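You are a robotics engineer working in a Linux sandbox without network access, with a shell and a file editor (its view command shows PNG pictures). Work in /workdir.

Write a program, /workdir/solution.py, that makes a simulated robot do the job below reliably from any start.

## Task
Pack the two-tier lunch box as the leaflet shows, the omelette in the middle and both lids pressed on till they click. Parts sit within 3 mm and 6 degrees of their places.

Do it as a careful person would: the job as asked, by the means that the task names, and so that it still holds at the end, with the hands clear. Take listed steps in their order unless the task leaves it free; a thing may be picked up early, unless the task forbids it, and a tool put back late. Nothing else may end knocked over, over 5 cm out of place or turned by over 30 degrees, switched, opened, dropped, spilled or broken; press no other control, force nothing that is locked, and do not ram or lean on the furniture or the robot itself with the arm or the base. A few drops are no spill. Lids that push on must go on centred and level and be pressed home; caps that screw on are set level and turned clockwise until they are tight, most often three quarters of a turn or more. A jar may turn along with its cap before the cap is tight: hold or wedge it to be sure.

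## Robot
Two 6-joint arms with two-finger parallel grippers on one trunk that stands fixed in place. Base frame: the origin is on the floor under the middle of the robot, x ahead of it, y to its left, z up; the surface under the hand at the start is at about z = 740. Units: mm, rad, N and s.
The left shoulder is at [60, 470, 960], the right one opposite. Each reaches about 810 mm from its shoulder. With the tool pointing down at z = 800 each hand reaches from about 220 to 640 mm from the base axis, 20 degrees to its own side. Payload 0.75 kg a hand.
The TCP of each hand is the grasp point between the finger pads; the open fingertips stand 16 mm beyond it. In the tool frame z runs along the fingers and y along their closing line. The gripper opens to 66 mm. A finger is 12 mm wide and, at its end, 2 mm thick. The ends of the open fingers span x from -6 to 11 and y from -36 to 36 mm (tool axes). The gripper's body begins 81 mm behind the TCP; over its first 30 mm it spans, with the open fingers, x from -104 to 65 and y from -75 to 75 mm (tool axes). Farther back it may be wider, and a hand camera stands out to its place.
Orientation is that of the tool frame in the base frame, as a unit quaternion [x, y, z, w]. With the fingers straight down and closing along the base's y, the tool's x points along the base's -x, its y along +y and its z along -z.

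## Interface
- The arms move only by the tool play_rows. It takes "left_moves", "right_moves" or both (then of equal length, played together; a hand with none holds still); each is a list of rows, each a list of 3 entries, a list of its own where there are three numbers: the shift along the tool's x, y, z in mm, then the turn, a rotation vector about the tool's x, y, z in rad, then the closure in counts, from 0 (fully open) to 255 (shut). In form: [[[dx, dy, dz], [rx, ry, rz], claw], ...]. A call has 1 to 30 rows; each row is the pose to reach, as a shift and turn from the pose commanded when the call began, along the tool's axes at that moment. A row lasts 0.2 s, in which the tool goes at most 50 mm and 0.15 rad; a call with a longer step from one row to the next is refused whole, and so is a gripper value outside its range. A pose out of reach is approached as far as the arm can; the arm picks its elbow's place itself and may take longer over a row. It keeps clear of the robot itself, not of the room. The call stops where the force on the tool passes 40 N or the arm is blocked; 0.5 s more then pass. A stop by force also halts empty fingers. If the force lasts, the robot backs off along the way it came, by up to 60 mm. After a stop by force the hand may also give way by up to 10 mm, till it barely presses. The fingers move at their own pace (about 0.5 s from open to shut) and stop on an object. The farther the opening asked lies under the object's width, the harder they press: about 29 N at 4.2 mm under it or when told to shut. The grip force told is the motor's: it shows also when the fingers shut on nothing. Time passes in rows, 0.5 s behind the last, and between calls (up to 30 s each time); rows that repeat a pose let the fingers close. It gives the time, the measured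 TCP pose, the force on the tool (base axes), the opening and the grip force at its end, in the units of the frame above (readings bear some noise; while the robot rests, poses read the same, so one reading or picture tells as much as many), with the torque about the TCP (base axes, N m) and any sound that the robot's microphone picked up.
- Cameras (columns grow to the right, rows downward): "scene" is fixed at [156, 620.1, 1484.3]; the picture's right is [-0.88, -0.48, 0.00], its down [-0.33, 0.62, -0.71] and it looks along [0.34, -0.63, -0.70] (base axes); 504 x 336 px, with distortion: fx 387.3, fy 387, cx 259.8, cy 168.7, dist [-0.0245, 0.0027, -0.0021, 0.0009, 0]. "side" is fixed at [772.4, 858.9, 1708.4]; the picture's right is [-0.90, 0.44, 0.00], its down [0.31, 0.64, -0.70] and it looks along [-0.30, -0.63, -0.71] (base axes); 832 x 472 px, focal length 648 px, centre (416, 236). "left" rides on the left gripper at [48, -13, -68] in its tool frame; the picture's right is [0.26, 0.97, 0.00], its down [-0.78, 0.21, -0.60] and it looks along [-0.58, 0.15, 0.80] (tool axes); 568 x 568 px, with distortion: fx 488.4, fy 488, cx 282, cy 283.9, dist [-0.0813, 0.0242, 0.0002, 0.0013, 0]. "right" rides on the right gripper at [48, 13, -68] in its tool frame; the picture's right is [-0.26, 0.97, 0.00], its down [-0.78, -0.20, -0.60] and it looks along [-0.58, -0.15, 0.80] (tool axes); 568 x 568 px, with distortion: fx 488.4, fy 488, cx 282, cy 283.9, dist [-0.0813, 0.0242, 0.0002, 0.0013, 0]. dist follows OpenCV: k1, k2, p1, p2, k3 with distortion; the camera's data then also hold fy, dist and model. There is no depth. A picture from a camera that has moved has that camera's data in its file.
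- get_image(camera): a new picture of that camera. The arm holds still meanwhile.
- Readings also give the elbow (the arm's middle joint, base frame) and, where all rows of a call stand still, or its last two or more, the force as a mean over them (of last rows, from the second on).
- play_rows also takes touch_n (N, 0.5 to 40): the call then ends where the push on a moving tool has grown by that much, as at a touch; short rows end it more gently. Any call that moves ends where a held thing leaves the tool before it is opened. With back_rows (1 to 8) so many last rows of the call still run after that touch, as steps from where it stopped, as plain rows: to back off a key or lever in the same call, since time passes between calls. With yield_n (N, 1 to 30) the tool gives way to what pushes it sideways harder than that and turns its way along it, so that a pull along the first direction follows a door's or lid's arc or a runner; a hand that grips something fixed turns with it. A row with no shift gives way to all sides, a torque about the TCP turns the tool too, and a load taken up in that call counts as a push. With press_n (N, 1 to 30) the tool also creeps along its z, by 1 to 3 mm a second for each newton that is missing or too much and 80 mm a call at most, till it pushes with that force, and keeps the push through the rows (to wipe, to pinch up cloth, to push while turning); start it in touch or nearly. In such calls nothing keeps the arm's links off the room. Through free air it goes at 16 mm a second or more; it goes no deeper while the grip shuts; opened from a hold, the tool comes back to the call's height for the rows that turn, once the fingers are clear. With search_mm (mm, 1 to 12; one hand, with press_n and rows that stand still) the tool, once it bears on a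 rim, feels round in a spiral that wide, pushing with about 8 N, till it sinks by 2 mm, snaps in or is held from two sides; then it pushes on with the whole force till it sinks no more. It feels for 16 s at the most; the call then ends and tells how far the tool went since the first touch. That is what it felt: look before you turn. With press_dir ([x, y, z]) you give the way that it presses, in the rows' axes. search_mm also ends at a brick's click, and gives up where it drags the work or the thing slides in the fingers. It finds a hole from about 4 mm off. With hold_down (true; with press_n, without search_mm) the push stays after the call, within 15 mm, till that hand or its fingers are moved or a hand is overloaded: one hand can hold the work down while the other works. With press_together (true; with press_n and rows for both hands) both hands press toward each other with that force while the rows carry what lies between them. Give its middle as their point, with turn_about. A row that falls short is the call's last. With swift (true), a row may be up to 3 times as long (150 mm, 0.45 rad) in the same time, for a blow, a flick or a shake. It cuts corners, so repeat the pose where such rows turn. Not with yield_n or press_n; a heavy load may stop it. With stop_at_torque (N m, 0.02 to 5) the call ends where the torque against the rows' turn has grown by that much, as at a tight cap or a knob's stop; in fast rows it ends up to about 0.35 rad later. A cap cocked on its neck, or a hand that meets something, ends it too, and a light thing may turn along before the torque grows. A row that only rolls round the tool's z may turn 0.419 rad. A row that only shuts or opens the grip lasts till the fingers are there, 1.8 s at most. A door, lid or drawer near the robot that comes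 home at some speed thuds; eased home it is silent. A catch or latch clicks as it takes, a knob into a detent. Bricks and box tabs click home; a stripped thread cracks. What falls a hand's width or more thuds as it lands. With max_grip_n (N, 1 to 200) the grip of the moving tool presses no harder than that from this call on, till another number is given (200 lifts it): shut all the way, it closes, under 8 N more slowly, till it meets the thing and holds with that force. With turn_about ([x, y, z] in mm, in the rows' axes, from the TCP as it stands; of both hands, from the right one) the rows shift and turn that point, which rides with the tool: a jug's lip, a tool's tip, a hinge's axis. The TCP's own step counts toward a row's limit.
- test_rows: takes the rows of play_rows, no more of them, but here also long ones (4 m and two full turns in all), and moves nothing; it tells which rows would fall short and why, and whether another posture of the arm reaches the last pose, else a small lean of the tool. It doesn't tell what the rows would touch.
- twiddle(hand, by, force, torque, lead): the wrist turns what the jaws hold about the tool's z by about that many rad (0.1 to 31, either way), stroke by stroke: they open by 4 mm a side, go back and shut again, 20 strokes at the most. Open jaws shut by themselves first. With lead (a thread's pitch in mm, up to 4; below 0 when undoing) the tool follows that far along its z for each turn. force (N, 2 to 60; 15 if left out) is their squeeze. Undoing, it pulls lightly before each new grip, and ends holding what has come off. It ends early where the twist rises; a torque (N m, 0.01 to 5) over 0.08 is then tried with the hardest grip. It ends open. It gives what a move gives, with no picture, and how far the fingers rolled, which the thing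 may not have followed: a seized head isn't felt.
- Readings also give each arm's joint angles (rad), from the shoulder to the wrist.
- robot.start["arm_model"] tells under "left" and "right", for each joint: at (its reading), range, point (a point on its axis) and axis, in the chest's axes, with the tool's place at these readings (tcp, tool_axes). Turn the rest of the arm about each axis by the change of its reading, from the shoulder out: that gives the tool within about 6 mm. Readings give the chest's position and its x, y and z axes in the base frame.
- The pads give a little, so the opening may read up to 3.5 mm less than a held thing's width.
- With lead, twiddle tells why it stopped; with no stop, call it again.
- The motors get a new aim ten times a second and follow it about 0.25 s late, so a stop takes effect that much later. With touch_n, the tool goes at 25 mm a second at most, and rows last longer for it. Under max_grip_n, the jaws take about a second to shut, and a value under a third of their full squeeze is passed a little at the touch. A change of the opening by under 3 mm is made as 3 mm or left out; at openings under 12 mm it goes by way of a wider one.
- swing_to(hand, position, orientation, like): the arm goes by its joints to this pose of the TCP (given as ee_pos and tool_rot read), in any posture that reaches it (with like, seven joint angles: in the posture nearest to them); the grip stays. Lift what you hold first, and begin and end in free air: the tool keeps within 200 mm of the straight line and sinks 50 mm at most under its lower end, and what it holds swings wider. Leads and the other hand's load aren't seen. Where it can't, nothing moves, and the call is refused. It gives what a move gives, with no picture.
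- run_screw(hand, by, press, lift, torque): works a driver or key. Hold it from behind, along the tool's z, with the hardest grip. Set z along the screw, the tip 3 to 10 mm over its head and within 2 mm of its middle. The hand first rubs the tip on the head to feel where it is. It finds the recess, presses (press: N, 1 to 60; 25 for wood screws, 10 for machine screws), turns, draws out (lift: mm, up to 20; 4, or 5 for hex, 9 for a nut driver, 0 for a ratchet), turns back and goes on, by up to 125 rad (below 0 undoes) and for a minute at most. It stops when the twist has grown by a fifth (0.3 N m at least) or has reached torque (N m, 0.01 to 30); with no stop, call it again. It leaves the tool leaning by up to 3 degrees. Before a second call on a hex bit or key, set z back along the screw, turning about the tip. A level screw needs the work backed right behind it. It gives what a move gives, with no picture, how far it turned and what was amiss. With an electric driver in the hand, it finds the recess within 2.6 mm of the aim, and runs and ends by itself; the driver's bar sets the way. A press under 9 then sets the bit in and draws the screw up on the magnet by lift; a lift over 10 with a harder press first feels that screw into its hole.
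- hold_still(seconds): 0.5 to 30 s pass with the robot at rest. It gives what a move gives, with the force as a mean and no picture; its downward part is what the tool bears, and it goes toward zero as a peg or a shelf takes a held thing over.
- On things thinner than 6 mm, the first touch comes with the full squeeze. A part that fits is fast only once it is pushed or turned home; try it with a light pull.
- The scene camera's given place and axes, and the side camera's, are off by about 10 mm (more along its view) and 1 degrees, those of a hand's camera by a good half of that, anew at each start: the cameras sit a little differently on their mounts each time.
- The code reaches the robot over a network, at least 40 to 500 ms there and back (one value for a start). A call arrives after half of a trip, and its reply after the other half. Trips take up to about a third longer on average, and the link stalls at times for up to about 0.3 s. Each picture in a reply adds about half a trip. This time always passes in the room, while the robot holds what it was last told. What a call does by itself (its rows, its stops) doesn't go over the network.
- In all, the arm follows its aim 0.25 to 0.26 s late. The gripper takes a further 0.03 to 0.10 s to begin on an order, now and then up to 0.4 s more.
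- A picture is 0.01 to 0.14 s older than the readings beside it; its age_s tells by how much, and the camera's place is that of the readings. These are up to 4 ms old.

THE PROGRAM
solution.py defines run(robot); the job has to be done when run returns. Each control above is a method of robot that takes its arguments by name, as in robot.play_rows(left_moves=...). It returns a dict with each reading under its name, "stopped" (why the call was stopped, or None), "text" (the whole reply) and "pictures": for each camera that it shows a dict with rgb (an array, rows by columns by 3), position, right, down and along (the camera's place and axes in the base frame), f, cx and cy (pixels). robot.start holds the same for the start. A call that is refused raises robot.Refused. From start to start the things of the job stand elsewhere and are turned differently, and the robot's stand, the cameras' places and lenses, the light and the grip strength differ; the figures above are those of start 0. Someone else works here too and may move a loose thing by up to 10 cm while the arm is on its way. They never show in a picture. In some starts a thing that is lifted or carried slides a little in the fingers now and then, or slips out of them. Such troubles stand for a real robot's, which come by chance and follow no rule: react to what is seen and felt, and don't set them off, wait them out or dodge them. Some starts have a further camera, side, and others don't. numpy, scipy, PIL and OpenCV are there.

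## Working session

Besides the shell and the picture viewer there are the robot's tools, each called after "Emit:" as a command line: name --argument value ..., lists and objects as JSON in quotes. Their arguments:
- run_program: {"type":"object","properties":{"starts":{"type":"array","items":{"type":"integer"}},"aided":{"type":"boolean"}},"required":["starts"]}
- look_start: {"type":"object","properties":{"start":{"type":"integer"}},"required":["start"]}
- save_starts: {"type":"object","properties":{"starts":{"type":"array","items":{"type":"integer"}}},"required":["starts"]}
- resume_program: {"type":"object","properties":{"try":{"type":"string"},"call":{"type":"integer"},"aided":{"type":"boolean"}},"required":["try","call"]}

Start 0 reads:
clock: 0.0
left_ee_pos: [268.3, 110.9, 1063.6]
left_tool_rot: [0.002, 1.0, 0.01, -0.005]
left_contact_force: [0.0, -0.4, -0.2]
left_ft_torque: [-0.02, 0.02, 0.0]
left_grip_width: 66.0
left_grip_force: 0.1
left_joint angles: [1.045, 0.209, 0.0, 1.288, 0.0, 1.669, 1.04]
left_elbow: [119.8, 365.8, 1240.9]
right_ee_pos: [419.7, -257.7, 1023.0]
right_tool_rot: [-0.002, 1.0, -0.005, -0.009]
right_contact_force: [0.1, 0.3, -0.1]
right_ft_torque: [-0.01, -0.02, 0.02]
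right_grip_width: 66.0
right_grip_force: 0.1
right_joint angles: [0.532, 0.216, 0.0, 1.414, 0.0, 1.534, 0.529]
right_elbow: [165.2, -407.8, 1239.9]
chest position: [-0.1, -0.1, 960.0]
chest axes: [[1.0, 0.0, 0.0], [0.0, 1.0, 0.0], [0.0, 0.0, 1.0]]
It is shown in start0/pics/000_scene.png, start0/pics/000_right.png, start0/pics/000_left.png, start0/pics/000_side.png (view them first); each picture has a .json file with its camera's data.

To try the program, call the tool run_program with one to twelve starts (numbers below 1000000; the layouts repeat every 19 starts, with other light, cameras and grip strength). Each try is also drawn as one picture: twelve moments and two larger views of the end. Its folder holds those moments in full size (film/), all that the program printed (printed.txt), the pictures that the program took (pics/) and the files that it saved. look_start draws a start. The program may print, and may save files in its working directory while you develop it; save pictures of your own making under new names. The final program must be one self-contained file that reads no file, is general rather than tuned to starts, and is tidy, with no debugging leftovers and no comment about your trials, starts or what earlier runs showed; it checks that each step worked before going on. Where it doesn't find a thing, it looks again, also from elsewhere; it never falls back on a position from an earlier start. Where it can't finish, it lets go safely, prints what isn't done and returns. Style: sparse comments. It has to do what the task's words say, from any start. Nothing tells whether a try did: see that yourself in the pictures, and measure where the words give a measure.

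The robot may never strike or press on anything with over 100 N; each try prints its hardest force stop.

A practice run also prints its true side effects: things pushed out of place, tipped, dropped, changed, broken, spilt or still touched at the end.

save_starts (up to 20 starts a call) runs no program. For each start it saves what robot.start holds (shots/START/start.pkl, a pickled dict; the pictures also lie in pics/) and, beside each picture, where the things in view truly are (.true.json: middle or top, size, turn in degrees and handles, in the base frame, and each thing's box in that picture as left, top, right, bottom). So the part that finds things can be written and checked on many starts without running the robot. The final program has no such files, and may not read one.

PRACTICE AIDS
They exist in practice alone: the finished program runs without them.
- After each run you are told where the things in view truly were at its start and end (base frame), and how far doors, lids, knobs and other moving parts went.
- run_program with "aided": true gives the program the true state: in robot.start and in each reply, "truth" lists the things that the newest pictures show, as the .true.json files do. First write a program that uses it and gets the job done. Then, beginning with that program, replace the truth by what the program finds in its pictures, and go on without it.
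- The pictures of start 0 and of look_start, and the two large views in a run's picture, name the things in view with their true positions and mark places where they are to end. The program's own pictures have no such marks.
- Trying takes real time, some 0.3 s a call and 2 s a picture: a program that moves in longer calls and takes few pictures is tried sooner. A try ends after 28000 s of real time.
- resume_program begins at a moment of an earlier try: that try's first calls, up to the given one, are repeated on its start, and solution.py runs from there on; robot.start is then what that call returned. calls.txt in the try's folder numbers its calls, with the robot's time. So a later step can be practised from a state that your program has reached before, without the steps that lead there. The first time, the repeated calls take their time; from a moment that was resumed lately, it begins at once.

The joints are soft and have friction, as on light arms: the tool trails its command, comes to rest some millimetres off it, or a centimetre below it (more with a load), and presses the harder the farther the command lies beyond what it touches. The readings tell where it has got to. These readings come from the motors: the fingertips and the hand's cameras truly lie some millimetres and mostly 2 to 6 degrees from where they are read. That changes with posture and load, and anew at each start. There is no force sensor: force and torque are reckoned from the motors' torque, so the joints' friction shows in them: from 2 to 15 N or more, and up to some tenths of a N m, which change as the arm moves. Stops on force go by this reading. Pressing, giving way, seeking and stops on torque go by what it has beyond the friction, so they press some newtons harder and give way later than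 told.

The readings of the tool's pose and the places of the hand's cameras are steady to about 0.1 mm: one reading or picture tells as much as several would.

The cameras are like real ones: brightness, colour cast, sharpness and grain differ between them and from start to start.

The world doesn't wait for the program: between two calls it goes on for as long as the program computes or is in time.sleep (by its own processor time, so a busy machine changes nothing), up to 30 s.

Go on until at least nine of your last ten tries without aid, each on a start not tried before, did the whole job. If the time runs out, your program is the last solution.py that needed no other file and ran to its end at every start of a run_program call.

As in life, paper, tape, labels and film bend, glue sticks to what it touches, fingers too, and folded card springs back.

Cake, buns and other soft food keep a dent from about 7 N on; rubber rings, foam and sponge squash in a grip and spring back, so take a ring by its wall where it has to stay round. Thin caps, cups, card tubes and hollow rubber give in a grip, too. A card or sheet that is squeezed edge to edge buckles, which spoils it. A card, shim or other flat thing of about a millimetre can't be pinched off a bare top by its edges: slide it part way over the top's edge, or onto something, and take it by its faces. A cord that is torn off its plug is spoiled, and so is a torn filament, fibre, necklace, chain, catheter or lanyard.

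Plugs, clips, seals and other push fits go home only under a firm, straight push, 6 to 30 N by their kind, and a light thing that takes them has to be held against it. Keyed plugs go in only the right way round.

```bash
cd /workdir; ls -laR . | head -100; for f in start0/pics/*.json; do echo $f; cat $f; echo; done
```

```text
.:
total 16
drwxr-xr-x  4 agent agent 4096 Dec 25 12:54 .
drwxr-xr-x 22 root  root  4096 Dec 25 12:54 ..
drwxr-xr-x  2 agent agent 4096 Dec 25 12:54 pics
drwxr-xr-x  3 agent agent 4096 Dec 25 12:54 start0

./pics:
total 8
drwxr-xr-x 2 agent agent 4096 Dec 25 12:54 .
drwxr-xr-x 4 agent agent 4096 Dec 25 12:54 ..

./start0:
total 12
drwxr-xr-x 3 agent agent 4096 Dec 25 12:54 .
drwxr-xr-x 4 agent agent 4096 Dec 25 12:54 ..
drwxr-xr-x 2 agent agent 4096 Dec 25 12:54 pics

./start0/pics:
total 1688
drwxr-xr-x 2 agent agent   4096 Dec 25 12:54 .
drwxr-xr-x 3 agent agent   4096 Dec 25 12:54 ..
-rw-r--r-- 1 agent agent    273 Jan  1  1970 000_left.json
-rw-r--r-- 1 agent agent 362983 Jan  1  1970 000_left.png
-rw-r--r-- 1 agent agent    277 Jan  1  1970 000_right.json
-rw-r--r-- 1 agent agent 438517 Jan  1  1970 000_right.png
-rw-r--r-- 1 agent agent    276 Jan  1  1970 000_scene.json
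-rw-r--r-- 1 agent agent 255274 Jan  1  1970 000_scene.png
-rw-r--r-- 1 agent agent    195 Jan  1  1970 000_side.json
-rw-r--r-- 1 agent agent 635690 Jan  1  1970 000_side.png
start0/pics/000_left.json
{"position": [222.4, 96.4, 1131.4], "right": [-0.2527, 0.9673, 0.0212], "down": [0.7824, 0.1914, 0.5927], "along": [0.5692, 0.1664, -0.8052], "f": 488.4, "cx": 282.0, "cy": 283.9, "fy": 488.0, "dist": [-0.0813, 0.0242, 0.0002, 0.0013, 0], "model": "radial", "age_s": 0.093}
start0/pics/000_right.json
{"position": [373.0, -245.2, 1091.8], "right": [0.2524, 0.9675, -0.0157], "down": [0.7866, -0.1957, 0.5856], "along": [0.5634, -0.1602, -0.8105], "f": 488.4, "cx": 282.0, "cy": 283.9, "fy": 488.0, "dist": [-0.0813, 0.0242, 0.0002, 0.0013, 0], "model": "radial", "age_s": 0.102}
start0/pics/000_scene.json
{"position": [156.0, 620.1, 1484.3], "right": [-0.8798, -0.4753, 0.0], "down": [-0.3338, 0.6179, -0.7119], "along": [0.3384, -0.6264, -0.7023], "f": 387.3, "cx": 259.8, "cy": 168.7, "fy": 387.0, "dist": [-0.0245, 0.0027, -0.0021, 0.0009, 0], "model": "radial", "age_s": 0.091}
start0/pics/000_side.json
{"position": [772.4, 858.9, 1708.4], "right": [-0.9002, 0.4354, 0.0], "down": [0.3108, 0.6425, -0.7004], "along": [-0.305, -0.6306, -0.7137], "f": 648.4, "cx": 416.0, "cy": 236.0, "age_s": 0.112}
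```

View /workdir/start0/pics/000_scene.png

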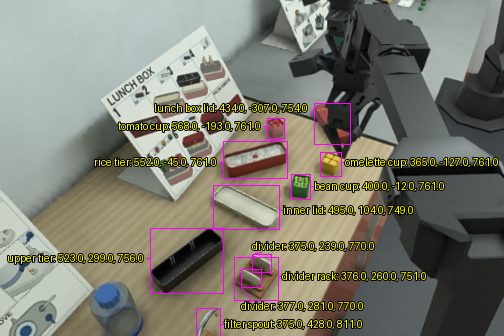

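View /workdir/start0/pics/000_right.png

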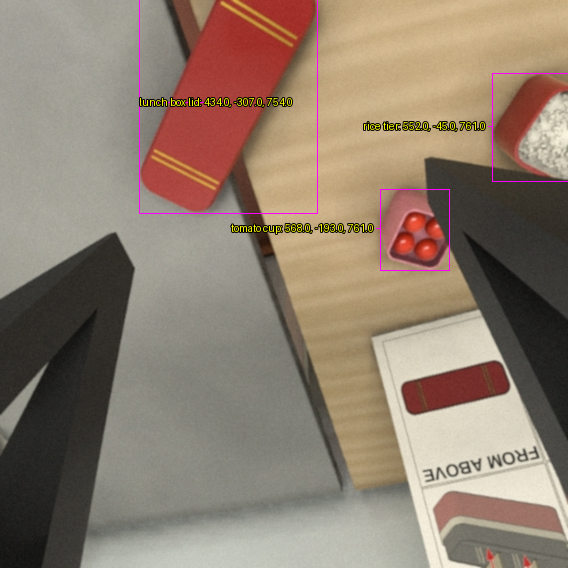

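View /workdir/start0/pics/000_left.png

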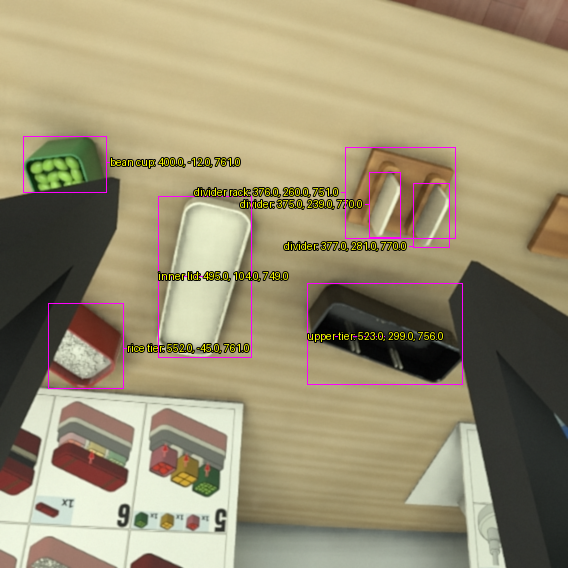

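View /workdir/start0/pics/000_side.png

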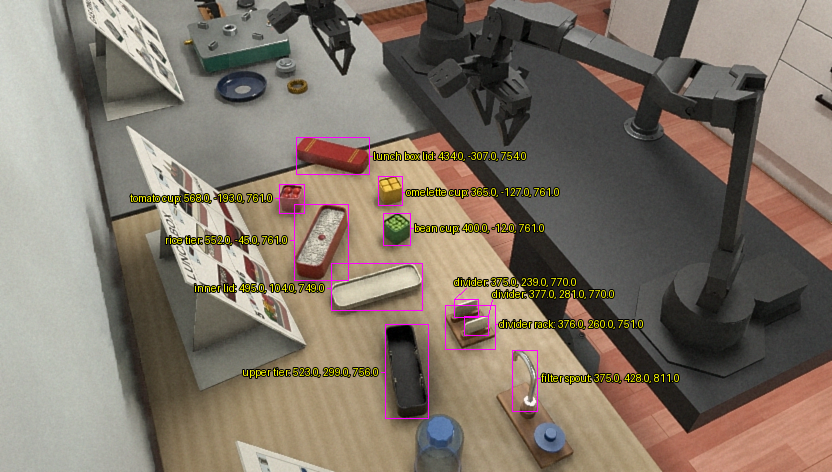

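Emit:
save_starts --starts '[0,1,2,3,4,5,6,7,8,9,10,11,12,13,14,15,16,17,18]'

```text
shots/0: start.pkl, pics/000_scene.true.json, pics/000_right.true.json, pics/000_left.true.json, pics/000_side.true.json
shots/1: start.pkl, pics/000_scene.true.json, pics/000_right.true.json, pics/000_left.true.json, pics/000_side.true.json
shots/2: start.pkl, pics/000_scene.true.json, pics/000_right.true.json, pics/000_left.true.json, pics/000_side.true.json
shots/3: start.pkl, pics/000_scene.true.json, pics/000_right.true.json, pics/000_left.true.json, pics/000_side.true.json
shots/4: start.pkl, pics/000_scene.true.json, pics/000_right.true.json, pics/000_left.true.json, pics/000_side.true.json
shots/5: start.pkl, pics/000_scene.true.json, pics/000_right.true.json, pics/000_left.true.json, pics/000_side.true.json
shots/6: start.pkl, pics/000_scene.true.json, pics/000_right.true.json, pics/000_left.true.json, pics/000_side.true.json
shots/7: start.pkl, pics/000_scene.true.json, pics/000_right.true.json, pics/000_left.true.json, pics/000_side.true.json
shots/8: start.pkl, pics/000_scene.true.json, pics/000_right.true.json, pics/000_left.true.json, pics/000_side.true.json
shots/9: start.pkl, pics/000_scene.true.json, pics/000_right.true.json, pics/000_left.true.json, pics/000_side.true.json
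shots/10: start.pkl, pics/000_scene.true.json, pics/000_right.true.json, pics/000_left.true.json, pics/000_side.true.json
shots/11: start.pkl, pics/000_scene.true.json, pics/000_right.true.json, pics/000_left.true.json, pics/000_side.true.json
shots/12: start.pkl, pics/000_scene.true.json, pics/000_right.true.json, pics/000_left.true.json, pics/000_side.true.json
shots/13: start.pkl, pics/000_scene.true.json, pics/000_right.true.json, pics/000_left.true.json, pics/000_side.true.json
shots/14: start.pkl, pics/000_scene.true.json, pics/000_right.true.json, pics/000_left.true.json, pics/000_side.true.json
shots/15: start.pkl, pics/000_scene.true.json, pics/000_right.true.json, pics/000_left.true.json, pics/000_side.true.json
shots/16: start.pkl, pics/000_scene.true.json, pics/000_right.true.json, pics/000_left.true.json, pics/000_side.true.json
shots/17: start.pkl, pics/000_scene.true.json, pics/000_right.true.json, pics/000_left.true.json, pics/000_side.true.json
shots/18: start.pkl, pics/000_scene.true.json, pics/000_right.true.json, pics/000_left.true.json, pics/000_side.true.json
```

```bash
cd /workdir; nproc; free -g; python3 -V; python3 -c "import cv2, scipy, numpy; print(cv2.__version__, scipy.__version__, numpy.__version__)"; pip list 2>/dev/null
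```

```text
2
               total        used        free      shared  buff/cache   available
Mem:               3           0           3           0           0           3
Swap:              0           0           0
Python 3.13.15
4.12.0 1.16.1 2.3.5
```

```bash
cd /workdir; ls shots/0 shots/0/pics; for f in shots/0/pics/*.true.json; do echo $f; cat $f; echo; done; python3 -c "
import pickle
s=pickle.load(open('shots/0/start.pkl','rb'))
for k,v in s.items():
    if k=='pictures':
        for c,p in v.items(): print(c,{a:(b if a!='rgb' else b.shape) for a,b in p.items()})
    else: print(k,v)
"
```

```text
shots/0:
pics
start.pkl

shots/0/pics:
000_left.json
000_left.png
000_left.true.json
000_right.json
000_right.png
000_right.true.json
000_scene.json
000_scene.png
000_scene.true.json
000_side.json
000_side.png
000_side.true.json
shots/0/pics/000_left.true.json
{"time_s": 0.0, "things": [{"name": "rice tier", "centre": [552.0, -45.0, 761.0], "size": [172.0, 58.0, 42.0], "yaw": -129.0, "tilt": 0, "foot_top_z": [740.0, 782.0], "box": [48, 303, 123, 388]}, {"name": "upper tier", "centre": [523.0, 299.0, 756.0], "size": [166.0, 52.0, 32.0], "yaw": 74.0, "tilt": 0, "foot_top_z": [740.0, 772.0], "box": [307, 283, 462, 384]}, {"name": "divider", "centre": [377.0, 281.0, 770.0], "size": [45.0, 3.0, 41.0], "yaw": 177.0, "tilt": 0, "foot_top_z": [750.0, 791.0], "box": [413, 183, 449, 247]}, {"name": "divider", "centre": [375.0, 239.0, 770.0], "size": [45.0, 3.0, 41.0], "yaw": 177.0, "tilt": 0, "foot_top_z": [750.0, 791.0], "box": [369, 172, 400, 237]}, {"name": "bean cup", "centre": [400.0, -12.0, 761.0], "size": [44.0, 44.0, 42.0], "yaw": -163.0, "tilt": 0, "foot_top_z": [740.0, 782.0], "box": [23, 136, 106, 192]}, {"name": "omelette cup", "centre": [365.0, -127.0, 761.0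], "size": [44.0, 44.0, 42.0], "yaw": 177.0, "tilt": 0, "foot_top_z": [740.0, 782.0]}, {"name": "tomato cup", "centre": [568.0, -193.0, 761.0], "size": [44.0, 44.0, 42.0], "yaw": -32.0, "tilt": 0, "foot_top_z": [740.0, 782.0]}, {"name": "inner lid", "centre": [495.0, 104.0, 749.0], "size": [172.0, 58.0, 18.0], "yaw": 176.0, "tilt": 0, "foot_top_z": [740.0, 758.0], "box": [158, 196, 251, 357]}, {"name": "lunch box lid", "centre": [434.0, -307.0, 754.0], "size": [172.0, 58.0, 28.0], "yaw": 134.0, "tilt": 0, "foot_top_z": [740.0, 768.0]}, {"name": "divider rack", "centre": [376.0, 260.0, 751.0], "size": [74.0, 68.0, 22.0], "yaw": -93.0, "tilt": 0, "foot_top_z": [740.0, 762.0], "box": [345, 147, 455, 238]}, {"name": "filter spout", "centre": [375.0, 428.0, 811.0], "size": [68.0, 19.0, 117.0], "yaw": -90.0, "tilt": 3, "foot_top_z": [751.0, 870.0]}]}
shots/0/pics/000_right.true.json
{"time_s": 0.0, "things": [{"name": "rice tier", "centre": [552.0, -45.0, 761.0], "size": [172.0, 58.0, 42.0], "yaw": -129.0, "tilt": 0, "foot_top_z": [740.0, 782.0], "box": [492, 73, 575, 181]}, {"name": "upper tier", "centre": [523.0, 299.0, 756.0], "size": [166.0, 52.0, 32.0], "yaw": 74.0, "tilt": 0, "foot_top_z": [740.0, 772.0]}, {"name": "divider", "centre": [377.0, 281.0, 770.0], "size": [45.0, 3.0, 41.0], "yaw": 177.0, "tilt": 0, "foot_top_z": [750.0, 791.0]}, {"name": "divider", "centre": [375.0, 239.0, 770.0], "size": [45.0, 3.0, 41.0], "yaw": 177.0, "tilt": 0, "foot_top_z": [750.0, 791.0]}, {"name": "bean cup", "centre": [400.0, -12.0, 761.0], "size": [44.0, 44.0, 42.0], "yaw": -163.0, "tilt": 0, "foot_top_z": [740.0, 782.0]}, {"name": "omelette cup", "centre": [365.0, -127.0, 761.0], "size": [44.0, 44.0, 42.0], "yaw": 177.0, "tilt": 0, "foot_top_z": [740.0, 782.0]}, {"name": "tomato cup",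 "centre": [568.0, -193.0, 761.0], "size": [44.0, 44.0, 42.0], "yaw": -32.0, "tilt": 0, "foot_top_z": [740.0, 782.0], "box": [380, 189, 449, 270]}, {"name": "inner lid", "centre": [495.0, 104.0, 749.0], "size": [172.0, 58.0, 18.0], "yaw": 176.0, "tilt": 0, "foot_top_z": [740.0, 758.0]}, {"name": "lunch box lid", "centre": [434.0, -307.0, 754.0], "size": [172.0, 58.0, 28.0], "yaw": 134.0, "tilt": 0, "foot_top_z": [740.0, 768.0], "box": [139, -9, 317, 213]}, {"name": "divider rack", "centre": [376.0, 260.0, 751.0], "size": [74.0, 68.0, 22.0], "yaw": -93.0, "tilt": 0, "foot_top_z": [740.0, 762.0]}, {"name": "filter spout", "centre": [375.0, 428.0, 811.0], "size": [68.0, 19.0, 117.0], "yaw": -90.0, "tilt": 3, "foot_top_z": [751.0, 870.0]}]}
shots/0/pics/000_scene.true.json
{"time_s": 0.0, "things": [{"name": "rice tier", "centre": [552.0, -45.0, 761.0], "size": [172.0, 58.0, 42.0], "yaw": -129.0, "tilt": 0, "foot_top_z": [740.0, 782.0], "box": [223, 141, 287, 178]}, {"name": "upper tier", "centre": [523.0, 299.0, 756.0], "size": [166.0, 52.0, 32.0], "yaw": 74.0, "tilt": 0, "foot_top_z": [740.0, 772.0], "box": [150, 228, 223, 293]}, {"name": "divider", "centre": [377.0, 281.0, 770.0], "size": [45.0, 3.0, 41.0], "yaw": 177.0, "tilt": 0, "foot_top_z": [750.0, 791.0], "box": [241, 269, 261, 287]}, {"name": "divider", "centre": [375.0, 239.0, 770.0], "size": [45.0, 3.0, 41.0], "yaw": 177.0, "tilt": 0, "foot_top_z": [750.0, 791.0], "box": [252, 254, 271, 272]}, {"name": "bean cup", "centre": [400.0, -12.0, 761.0], "size": [44.0, 44.0, 42.0], "yaw": -163.0, "tilt": 0, "foot_top_z": [740.0, 782.0], "box": [291, 174, 310, 199]}, {"name": "omelette cup", "centre": [365.0, -127.0, 761.0], "size": [44.0, 44.0, 42.0], "yaw": 177.0, "tilt": 0, "foot_top_z": [740.0, 782.0], "box": [320, 152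, 341, 176]}, {"name": "tomato cup", "centre": [568.0, -193.0, 761.0], "size": [44.0, 44.0, 42.0], "yaw": -32.0, "tilt": 0, "foot_top_z": [740.0, 782.0], "box": [267, 118, 284, 138]}, {"name": "inner lid", "centre": [495.0, 104.0, 749.0], "size": [172.0, 58.0, 18.0], "yaw": 176.0, "tilt": 0, "foot_top_z": [740.0, 758.0], "box": [213, 185, 279, 229]}, {"name": "lunch box lid", "centre": [434.0, -307.0, 754.0], "size": [172.0, 58.0, 28.0], "yaw": 134.0, "tilt": 0, "foot_top_z": [740.0, 768.0], "box": [314, 103, 350, 144]}, {"name": "divider rack", "centre": [376.0, 260.0, 751.0], "size": [74.0, 68.0, 22.0], "yaw": -93.0, "tilt": 0, "foot_top_z": [740.0, 762.0], "box": [234, 257, 278, 300]}, {"name": "filter spout", "centre": [375.0, 428.0, 811.0], "size": [68.0, 19.0, 117.0], "yaw": -90.0, "tilt": 3, "foot_top_z": [751.0, 870.0], "box": [196, 308, 220, 342]}]}
shots/0/pics/000_side.true.json
{"time_s": 0.0, "things": [{"name": "rice tier", "centre": [552.0, -45.0, 761.0], "size": [172.0, 58.0, 42.0], "yaw": -129.0, "tilt": 0, "foot_top_z": [740.0, 782.0], "box": [294, 204, 348, 280]}, {"name": "upper tier", "centre": [523.0, 299.0, 756.0], "size": [166.0, 52.0, 32.0], "yaw": 74.0, "tilt": 0, "foot_top_z": [740.0, 772.0], "box": [385, 324, 428, 418]}, {"name": "divider", "centre": [377.0, 281.0, 770.0], "size": [45.0, 3.0, 41.0], "yaw": 177.0, "tilt": 0, "foot_top_z": [750.0, 791.0], "box": [464, 316, 488, 335]}, {"name": "divider", "centre": [375.0, 239.0, 770.0], "size": [45.0, 3.0, 41.0], "yaw": 177.0, "tilt": 0, "foot_top_z": [750.0, 791.0], "box": [454, 299, 478, 317]}, {"name": "bean cup", "centre": [400.0, -12.0, 761.0], "size": [44.0, 44.0, 42.0], "yaw": -163.0, "tilt": 0, "foot_top_z": [740.0, 782.0], "box": [383, 213, 410, 245]}, {"name": "omelette cup", "centre":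 [365.0, -127.0, 761.0], "size": [44.0, 44.0, 42.0], "yaw": 177.0, "tilt": 0, "foot_top_z": [740.0, 782.0], "box": [378, 176, 402, 205]}, {"name": "tomato cup", "centre": [568.0, -193.0, 761.0], "size": [44.0, 44.0, 42.0], "yaw": -32.0, "tilt": 0, "foot_top_z": [740.0, 782.0], "box": [279, 184, 304, 213]}, {"name": "inner lid", "centre": [495.0, 104.0, 749.0], "size": [172.0, 58.0, 18.0], "yaw": 176.0, "tilt": 0, "foot_top_z": [740.0, 758.0], "box": [331, 263, 422, 310]}, {"name": "lunch box lid", "centre": [434.0, -307.0, 754.0], "size": [172.0, 58.0, 28.0], "yaw": 134.0, "tilt": 0, "foot_top_z": [740.0, 768.0], "box": [296, 137, 369, 174]}, {"name": "divider rack", "centre": [376.0, 260.0, 751.0], "size": [74.0, 68.0, 22.0], "yaw": -93.0, "tilt": 0, "foot_top_z": [740.0, 762.0], "box": [445, 305, 495, 349]}, {"name": "filter spout", "centre": [375.0, 428.0, 811.0], "size": [68.0, 19.0, 117.0], "yaw": -90.0, "tilt": 3, "foot_top_z": [751.0, 870.0], "box": [512, 350, 537, 411]}]}
stopped None
text clock: 0.0
left_ee_pos: [268.3, 110.9, 1063.6]
left_tool_rot: [0.002, 1.0, 0.01, -0.005]
left_contact_force: [0.0, -0.4, -0.2]
left_ft_torque: [-0.02, 0.02, 0.0]
left_grip_width: 66.0
left_grip_force: 0.1
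left_joint angles: [1.045, 0.209, 0.0, 1.288, 0.0, 1.669, 1.04]
left_elbow: [119.8, 365.8, 1240.9]
right_ee_pos: [419.7, -257.7, 1023.0]
right_tool_rot: [-0.002, 1.0, -0.005, -0.009]
right_contact_force: [0.1, 0.3, -0.1]
right_ft_torque: [-0.01, -0.02, 0.02]
right_grip_width: 66.0
right_grip_force: 0.1
right_joint angles: [0.532, 0.216, 0.0, 1.414, 0.0, 1.534, 0.529]
right_elbow: [165.2, -407.8, 1239.9]
chest position: [-0.1, -0.1, 960.0]
chest axes: [[1.0, 0.0, 0.0], [0.0, 1.0, 0.0], [0.0, 0.0, 1.0]]
clock 0.0
left_ee_pos [268.3, 110.9, 1063.6]
left_tool_rot [0.002, 1.0, 0.01, -0.005]
left_contact_force [0.0, -0.4, -0.2]
left_ft_torque [-0.02, 0.02, 0.0]
left_grip_width 66.0
left_grip_force 0.1
left_joint angles [1.045, 0.209, 0.0, 1.288, 0.0, 1.669, 1.04]
left_elbow [119.8, 365.8, 1240.9]
right_ee_pos [419.7, -257.7, 1023.0]
right_tool_rot [-0.002, 1.0, -0.005, -0.009]
right_contact_force [0.1, 0.3, -0.1]
right_ft_torque [-0.01, -0.02, 0.02]
right_grip_width 66.0
right_grip_force 0.1
right_joint angles [0.532, 0.216, 0.0, 1.414, 0.0, 1.534, 0.529]
right_elbow [165.2, -407.8, 1239.9]
chest position [-0.1, -0.1, 960.0]
chest axes [[1.0, 0.0, 0.0], [0.0, 1.0, 0.0], [0.0, 0.0, 1.0]]
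scene {'position': array([ 156. ,  620.1, 1484.3]), 'right': array([-0.8798, -0.4753,  0.    ]), 'down': array([-0.3338,  0.6179, -0.7119]), 'along': array([ 0.3384, -0.6264, -0.7023]), 'f': 387.3, 'cx': 259.8, 'cy': 168.7, 'fy': 387.0, 'dist': array([-0.0245,  0.0027, -0.0021,  0.0009,  0.    ]), 'model': 'radial', 'age_s': 0.091, 'rgb': (336, 504, 3)}
right {'position': array([ 373. , -245.2, 1091.8]), 'right': array([ 0.2524,  0.9675, -0.0157]), 'down': array([ 0.7866, -0.1957,  0.5856]), 'along': array([ 0.5634, -0.1602, -0.8105]), 'f': 488.4, 'cx': 282.0, 'cy': 283.9, 'fy': 488.0, 'dist': array([-0.0813,  0.0242,  0.0002,  0.0013,  0.    ]), 'model': 'radial', 'age_s': 0.102, 'rgb': (568, 568, 3)}
left {'position': array([ 222.4,   96.4, 1131.4]), 'right': array([-0.2527,  0.9673,  0.0212]), 'down': array([0.7824, 0.1914, 0.5927]), 'along': array([ 0.5692,  0.1664, -0.8052]), 'f': 488.4, 'cx': 282.0, 'cy': 283.9, 'fy': 488.0, 'dist': array([-0.0813,  0.0242,  0.0002,  0.0013,  0.    ]), 'model': 'radial', 'age_s': 0.093, 'rgb': (568, 568, 3)}
side {'position': array([ 772.4,  858.9, 1708.4]), 'right': array([-0.9002,  0.4354,  0.    ]), 'down': array([ 0.3108,  0.6425, -0.7004]), 'along': array([-0.305 , -0.6306, -0.7137]), 'f': 648.4, 'cx': 416.0, 'cy': 236.0, 'age_s': 0.112, 'rgb': (472, 832, 3)}
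arm_model {'left': {'at': [1.0451, 0.20874, 0.0, 1.28753, 0.00017, 1.66801, 1.04109], 'range': [[-3.05433, 3.05433], [-1.81514, 1.22173], [0.0, 0.0], [0.03491, 3.10669], [-3.05433, 3.05433], [-1.8326, 2.19911], [-3.05433, 3.05433]], 'point': [[60.0, 470.0, -48.0], [60.0, 470.0, 0.0], [60.0, 470.0, 0.0], [120.4, 365.8, 281.1], [220.5, 193.3, 296.0], [270.6, 107.1, 303.5], [269.4, 109.1, 198.8]], 'axis': [[0.0, 0.0, -1.0], [0.865, 0.5018, 0.0], [0.0, 0.0, 0.0], [0.865, 0.5018, 0.0], [-0.5004, 0.8626, -0.0745], [0.865, 0.5018, -0.0002], [0.0115, -0.0195, 0.9997]], 'slides': [False, False, False, False, False, False, False], 'tcp': [268.4, 111.0, 103.8], 'tool_axes': [[-0.9999, 0.0031, 0.0108], [0.0033, 0.9998, 0.0195], [-0.0107, 0.0195, -0.9998]]}, 'right': {'at': [0.53302, 0.2159, 0.0, 1.41389, -0.00035, 1.53345, 0.52849], 'range': [[-3.05433, 3.05433], [-1.81514, 1.22173], [0.0, 0.0], [0.03491, 3.10669], [-3.05433, 3.05433], [-1.8326, 2.19911], [-3.05433, 3.05433]], 'point': [[60.0, -470.0, -48.1], [60.0, -470.0, 0.0], [60.0, -470.0, 0.0], [165.5, -407.8, 280.3], [337.4, -306.3, 268.5], [423.4, -255.6, 262.6], [421.5, -256.8, 157.8]], 'axis': [[0.0, 0.0, 1.0], [-0.5082, 0.8613, 0.0], [0.0, 0.0, 0.0], [-0.5082, 0.8613, 0.0], [0.8598, 0.5073, -0.059], [-0.5082, 0.8613, -0.0003], [-0.0185, -0.0113, -0.9998]], 'slides': [False, False, False, False, False, False, False], 'tcp': [419.8, -257.8, 62.9], 'tool_axes': [[-0.9998, -0.0037, 0.0177], [-0.0039, 0.9999, -0.0112], [-0.0177, -0.0113, -0.9998]]}}
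```

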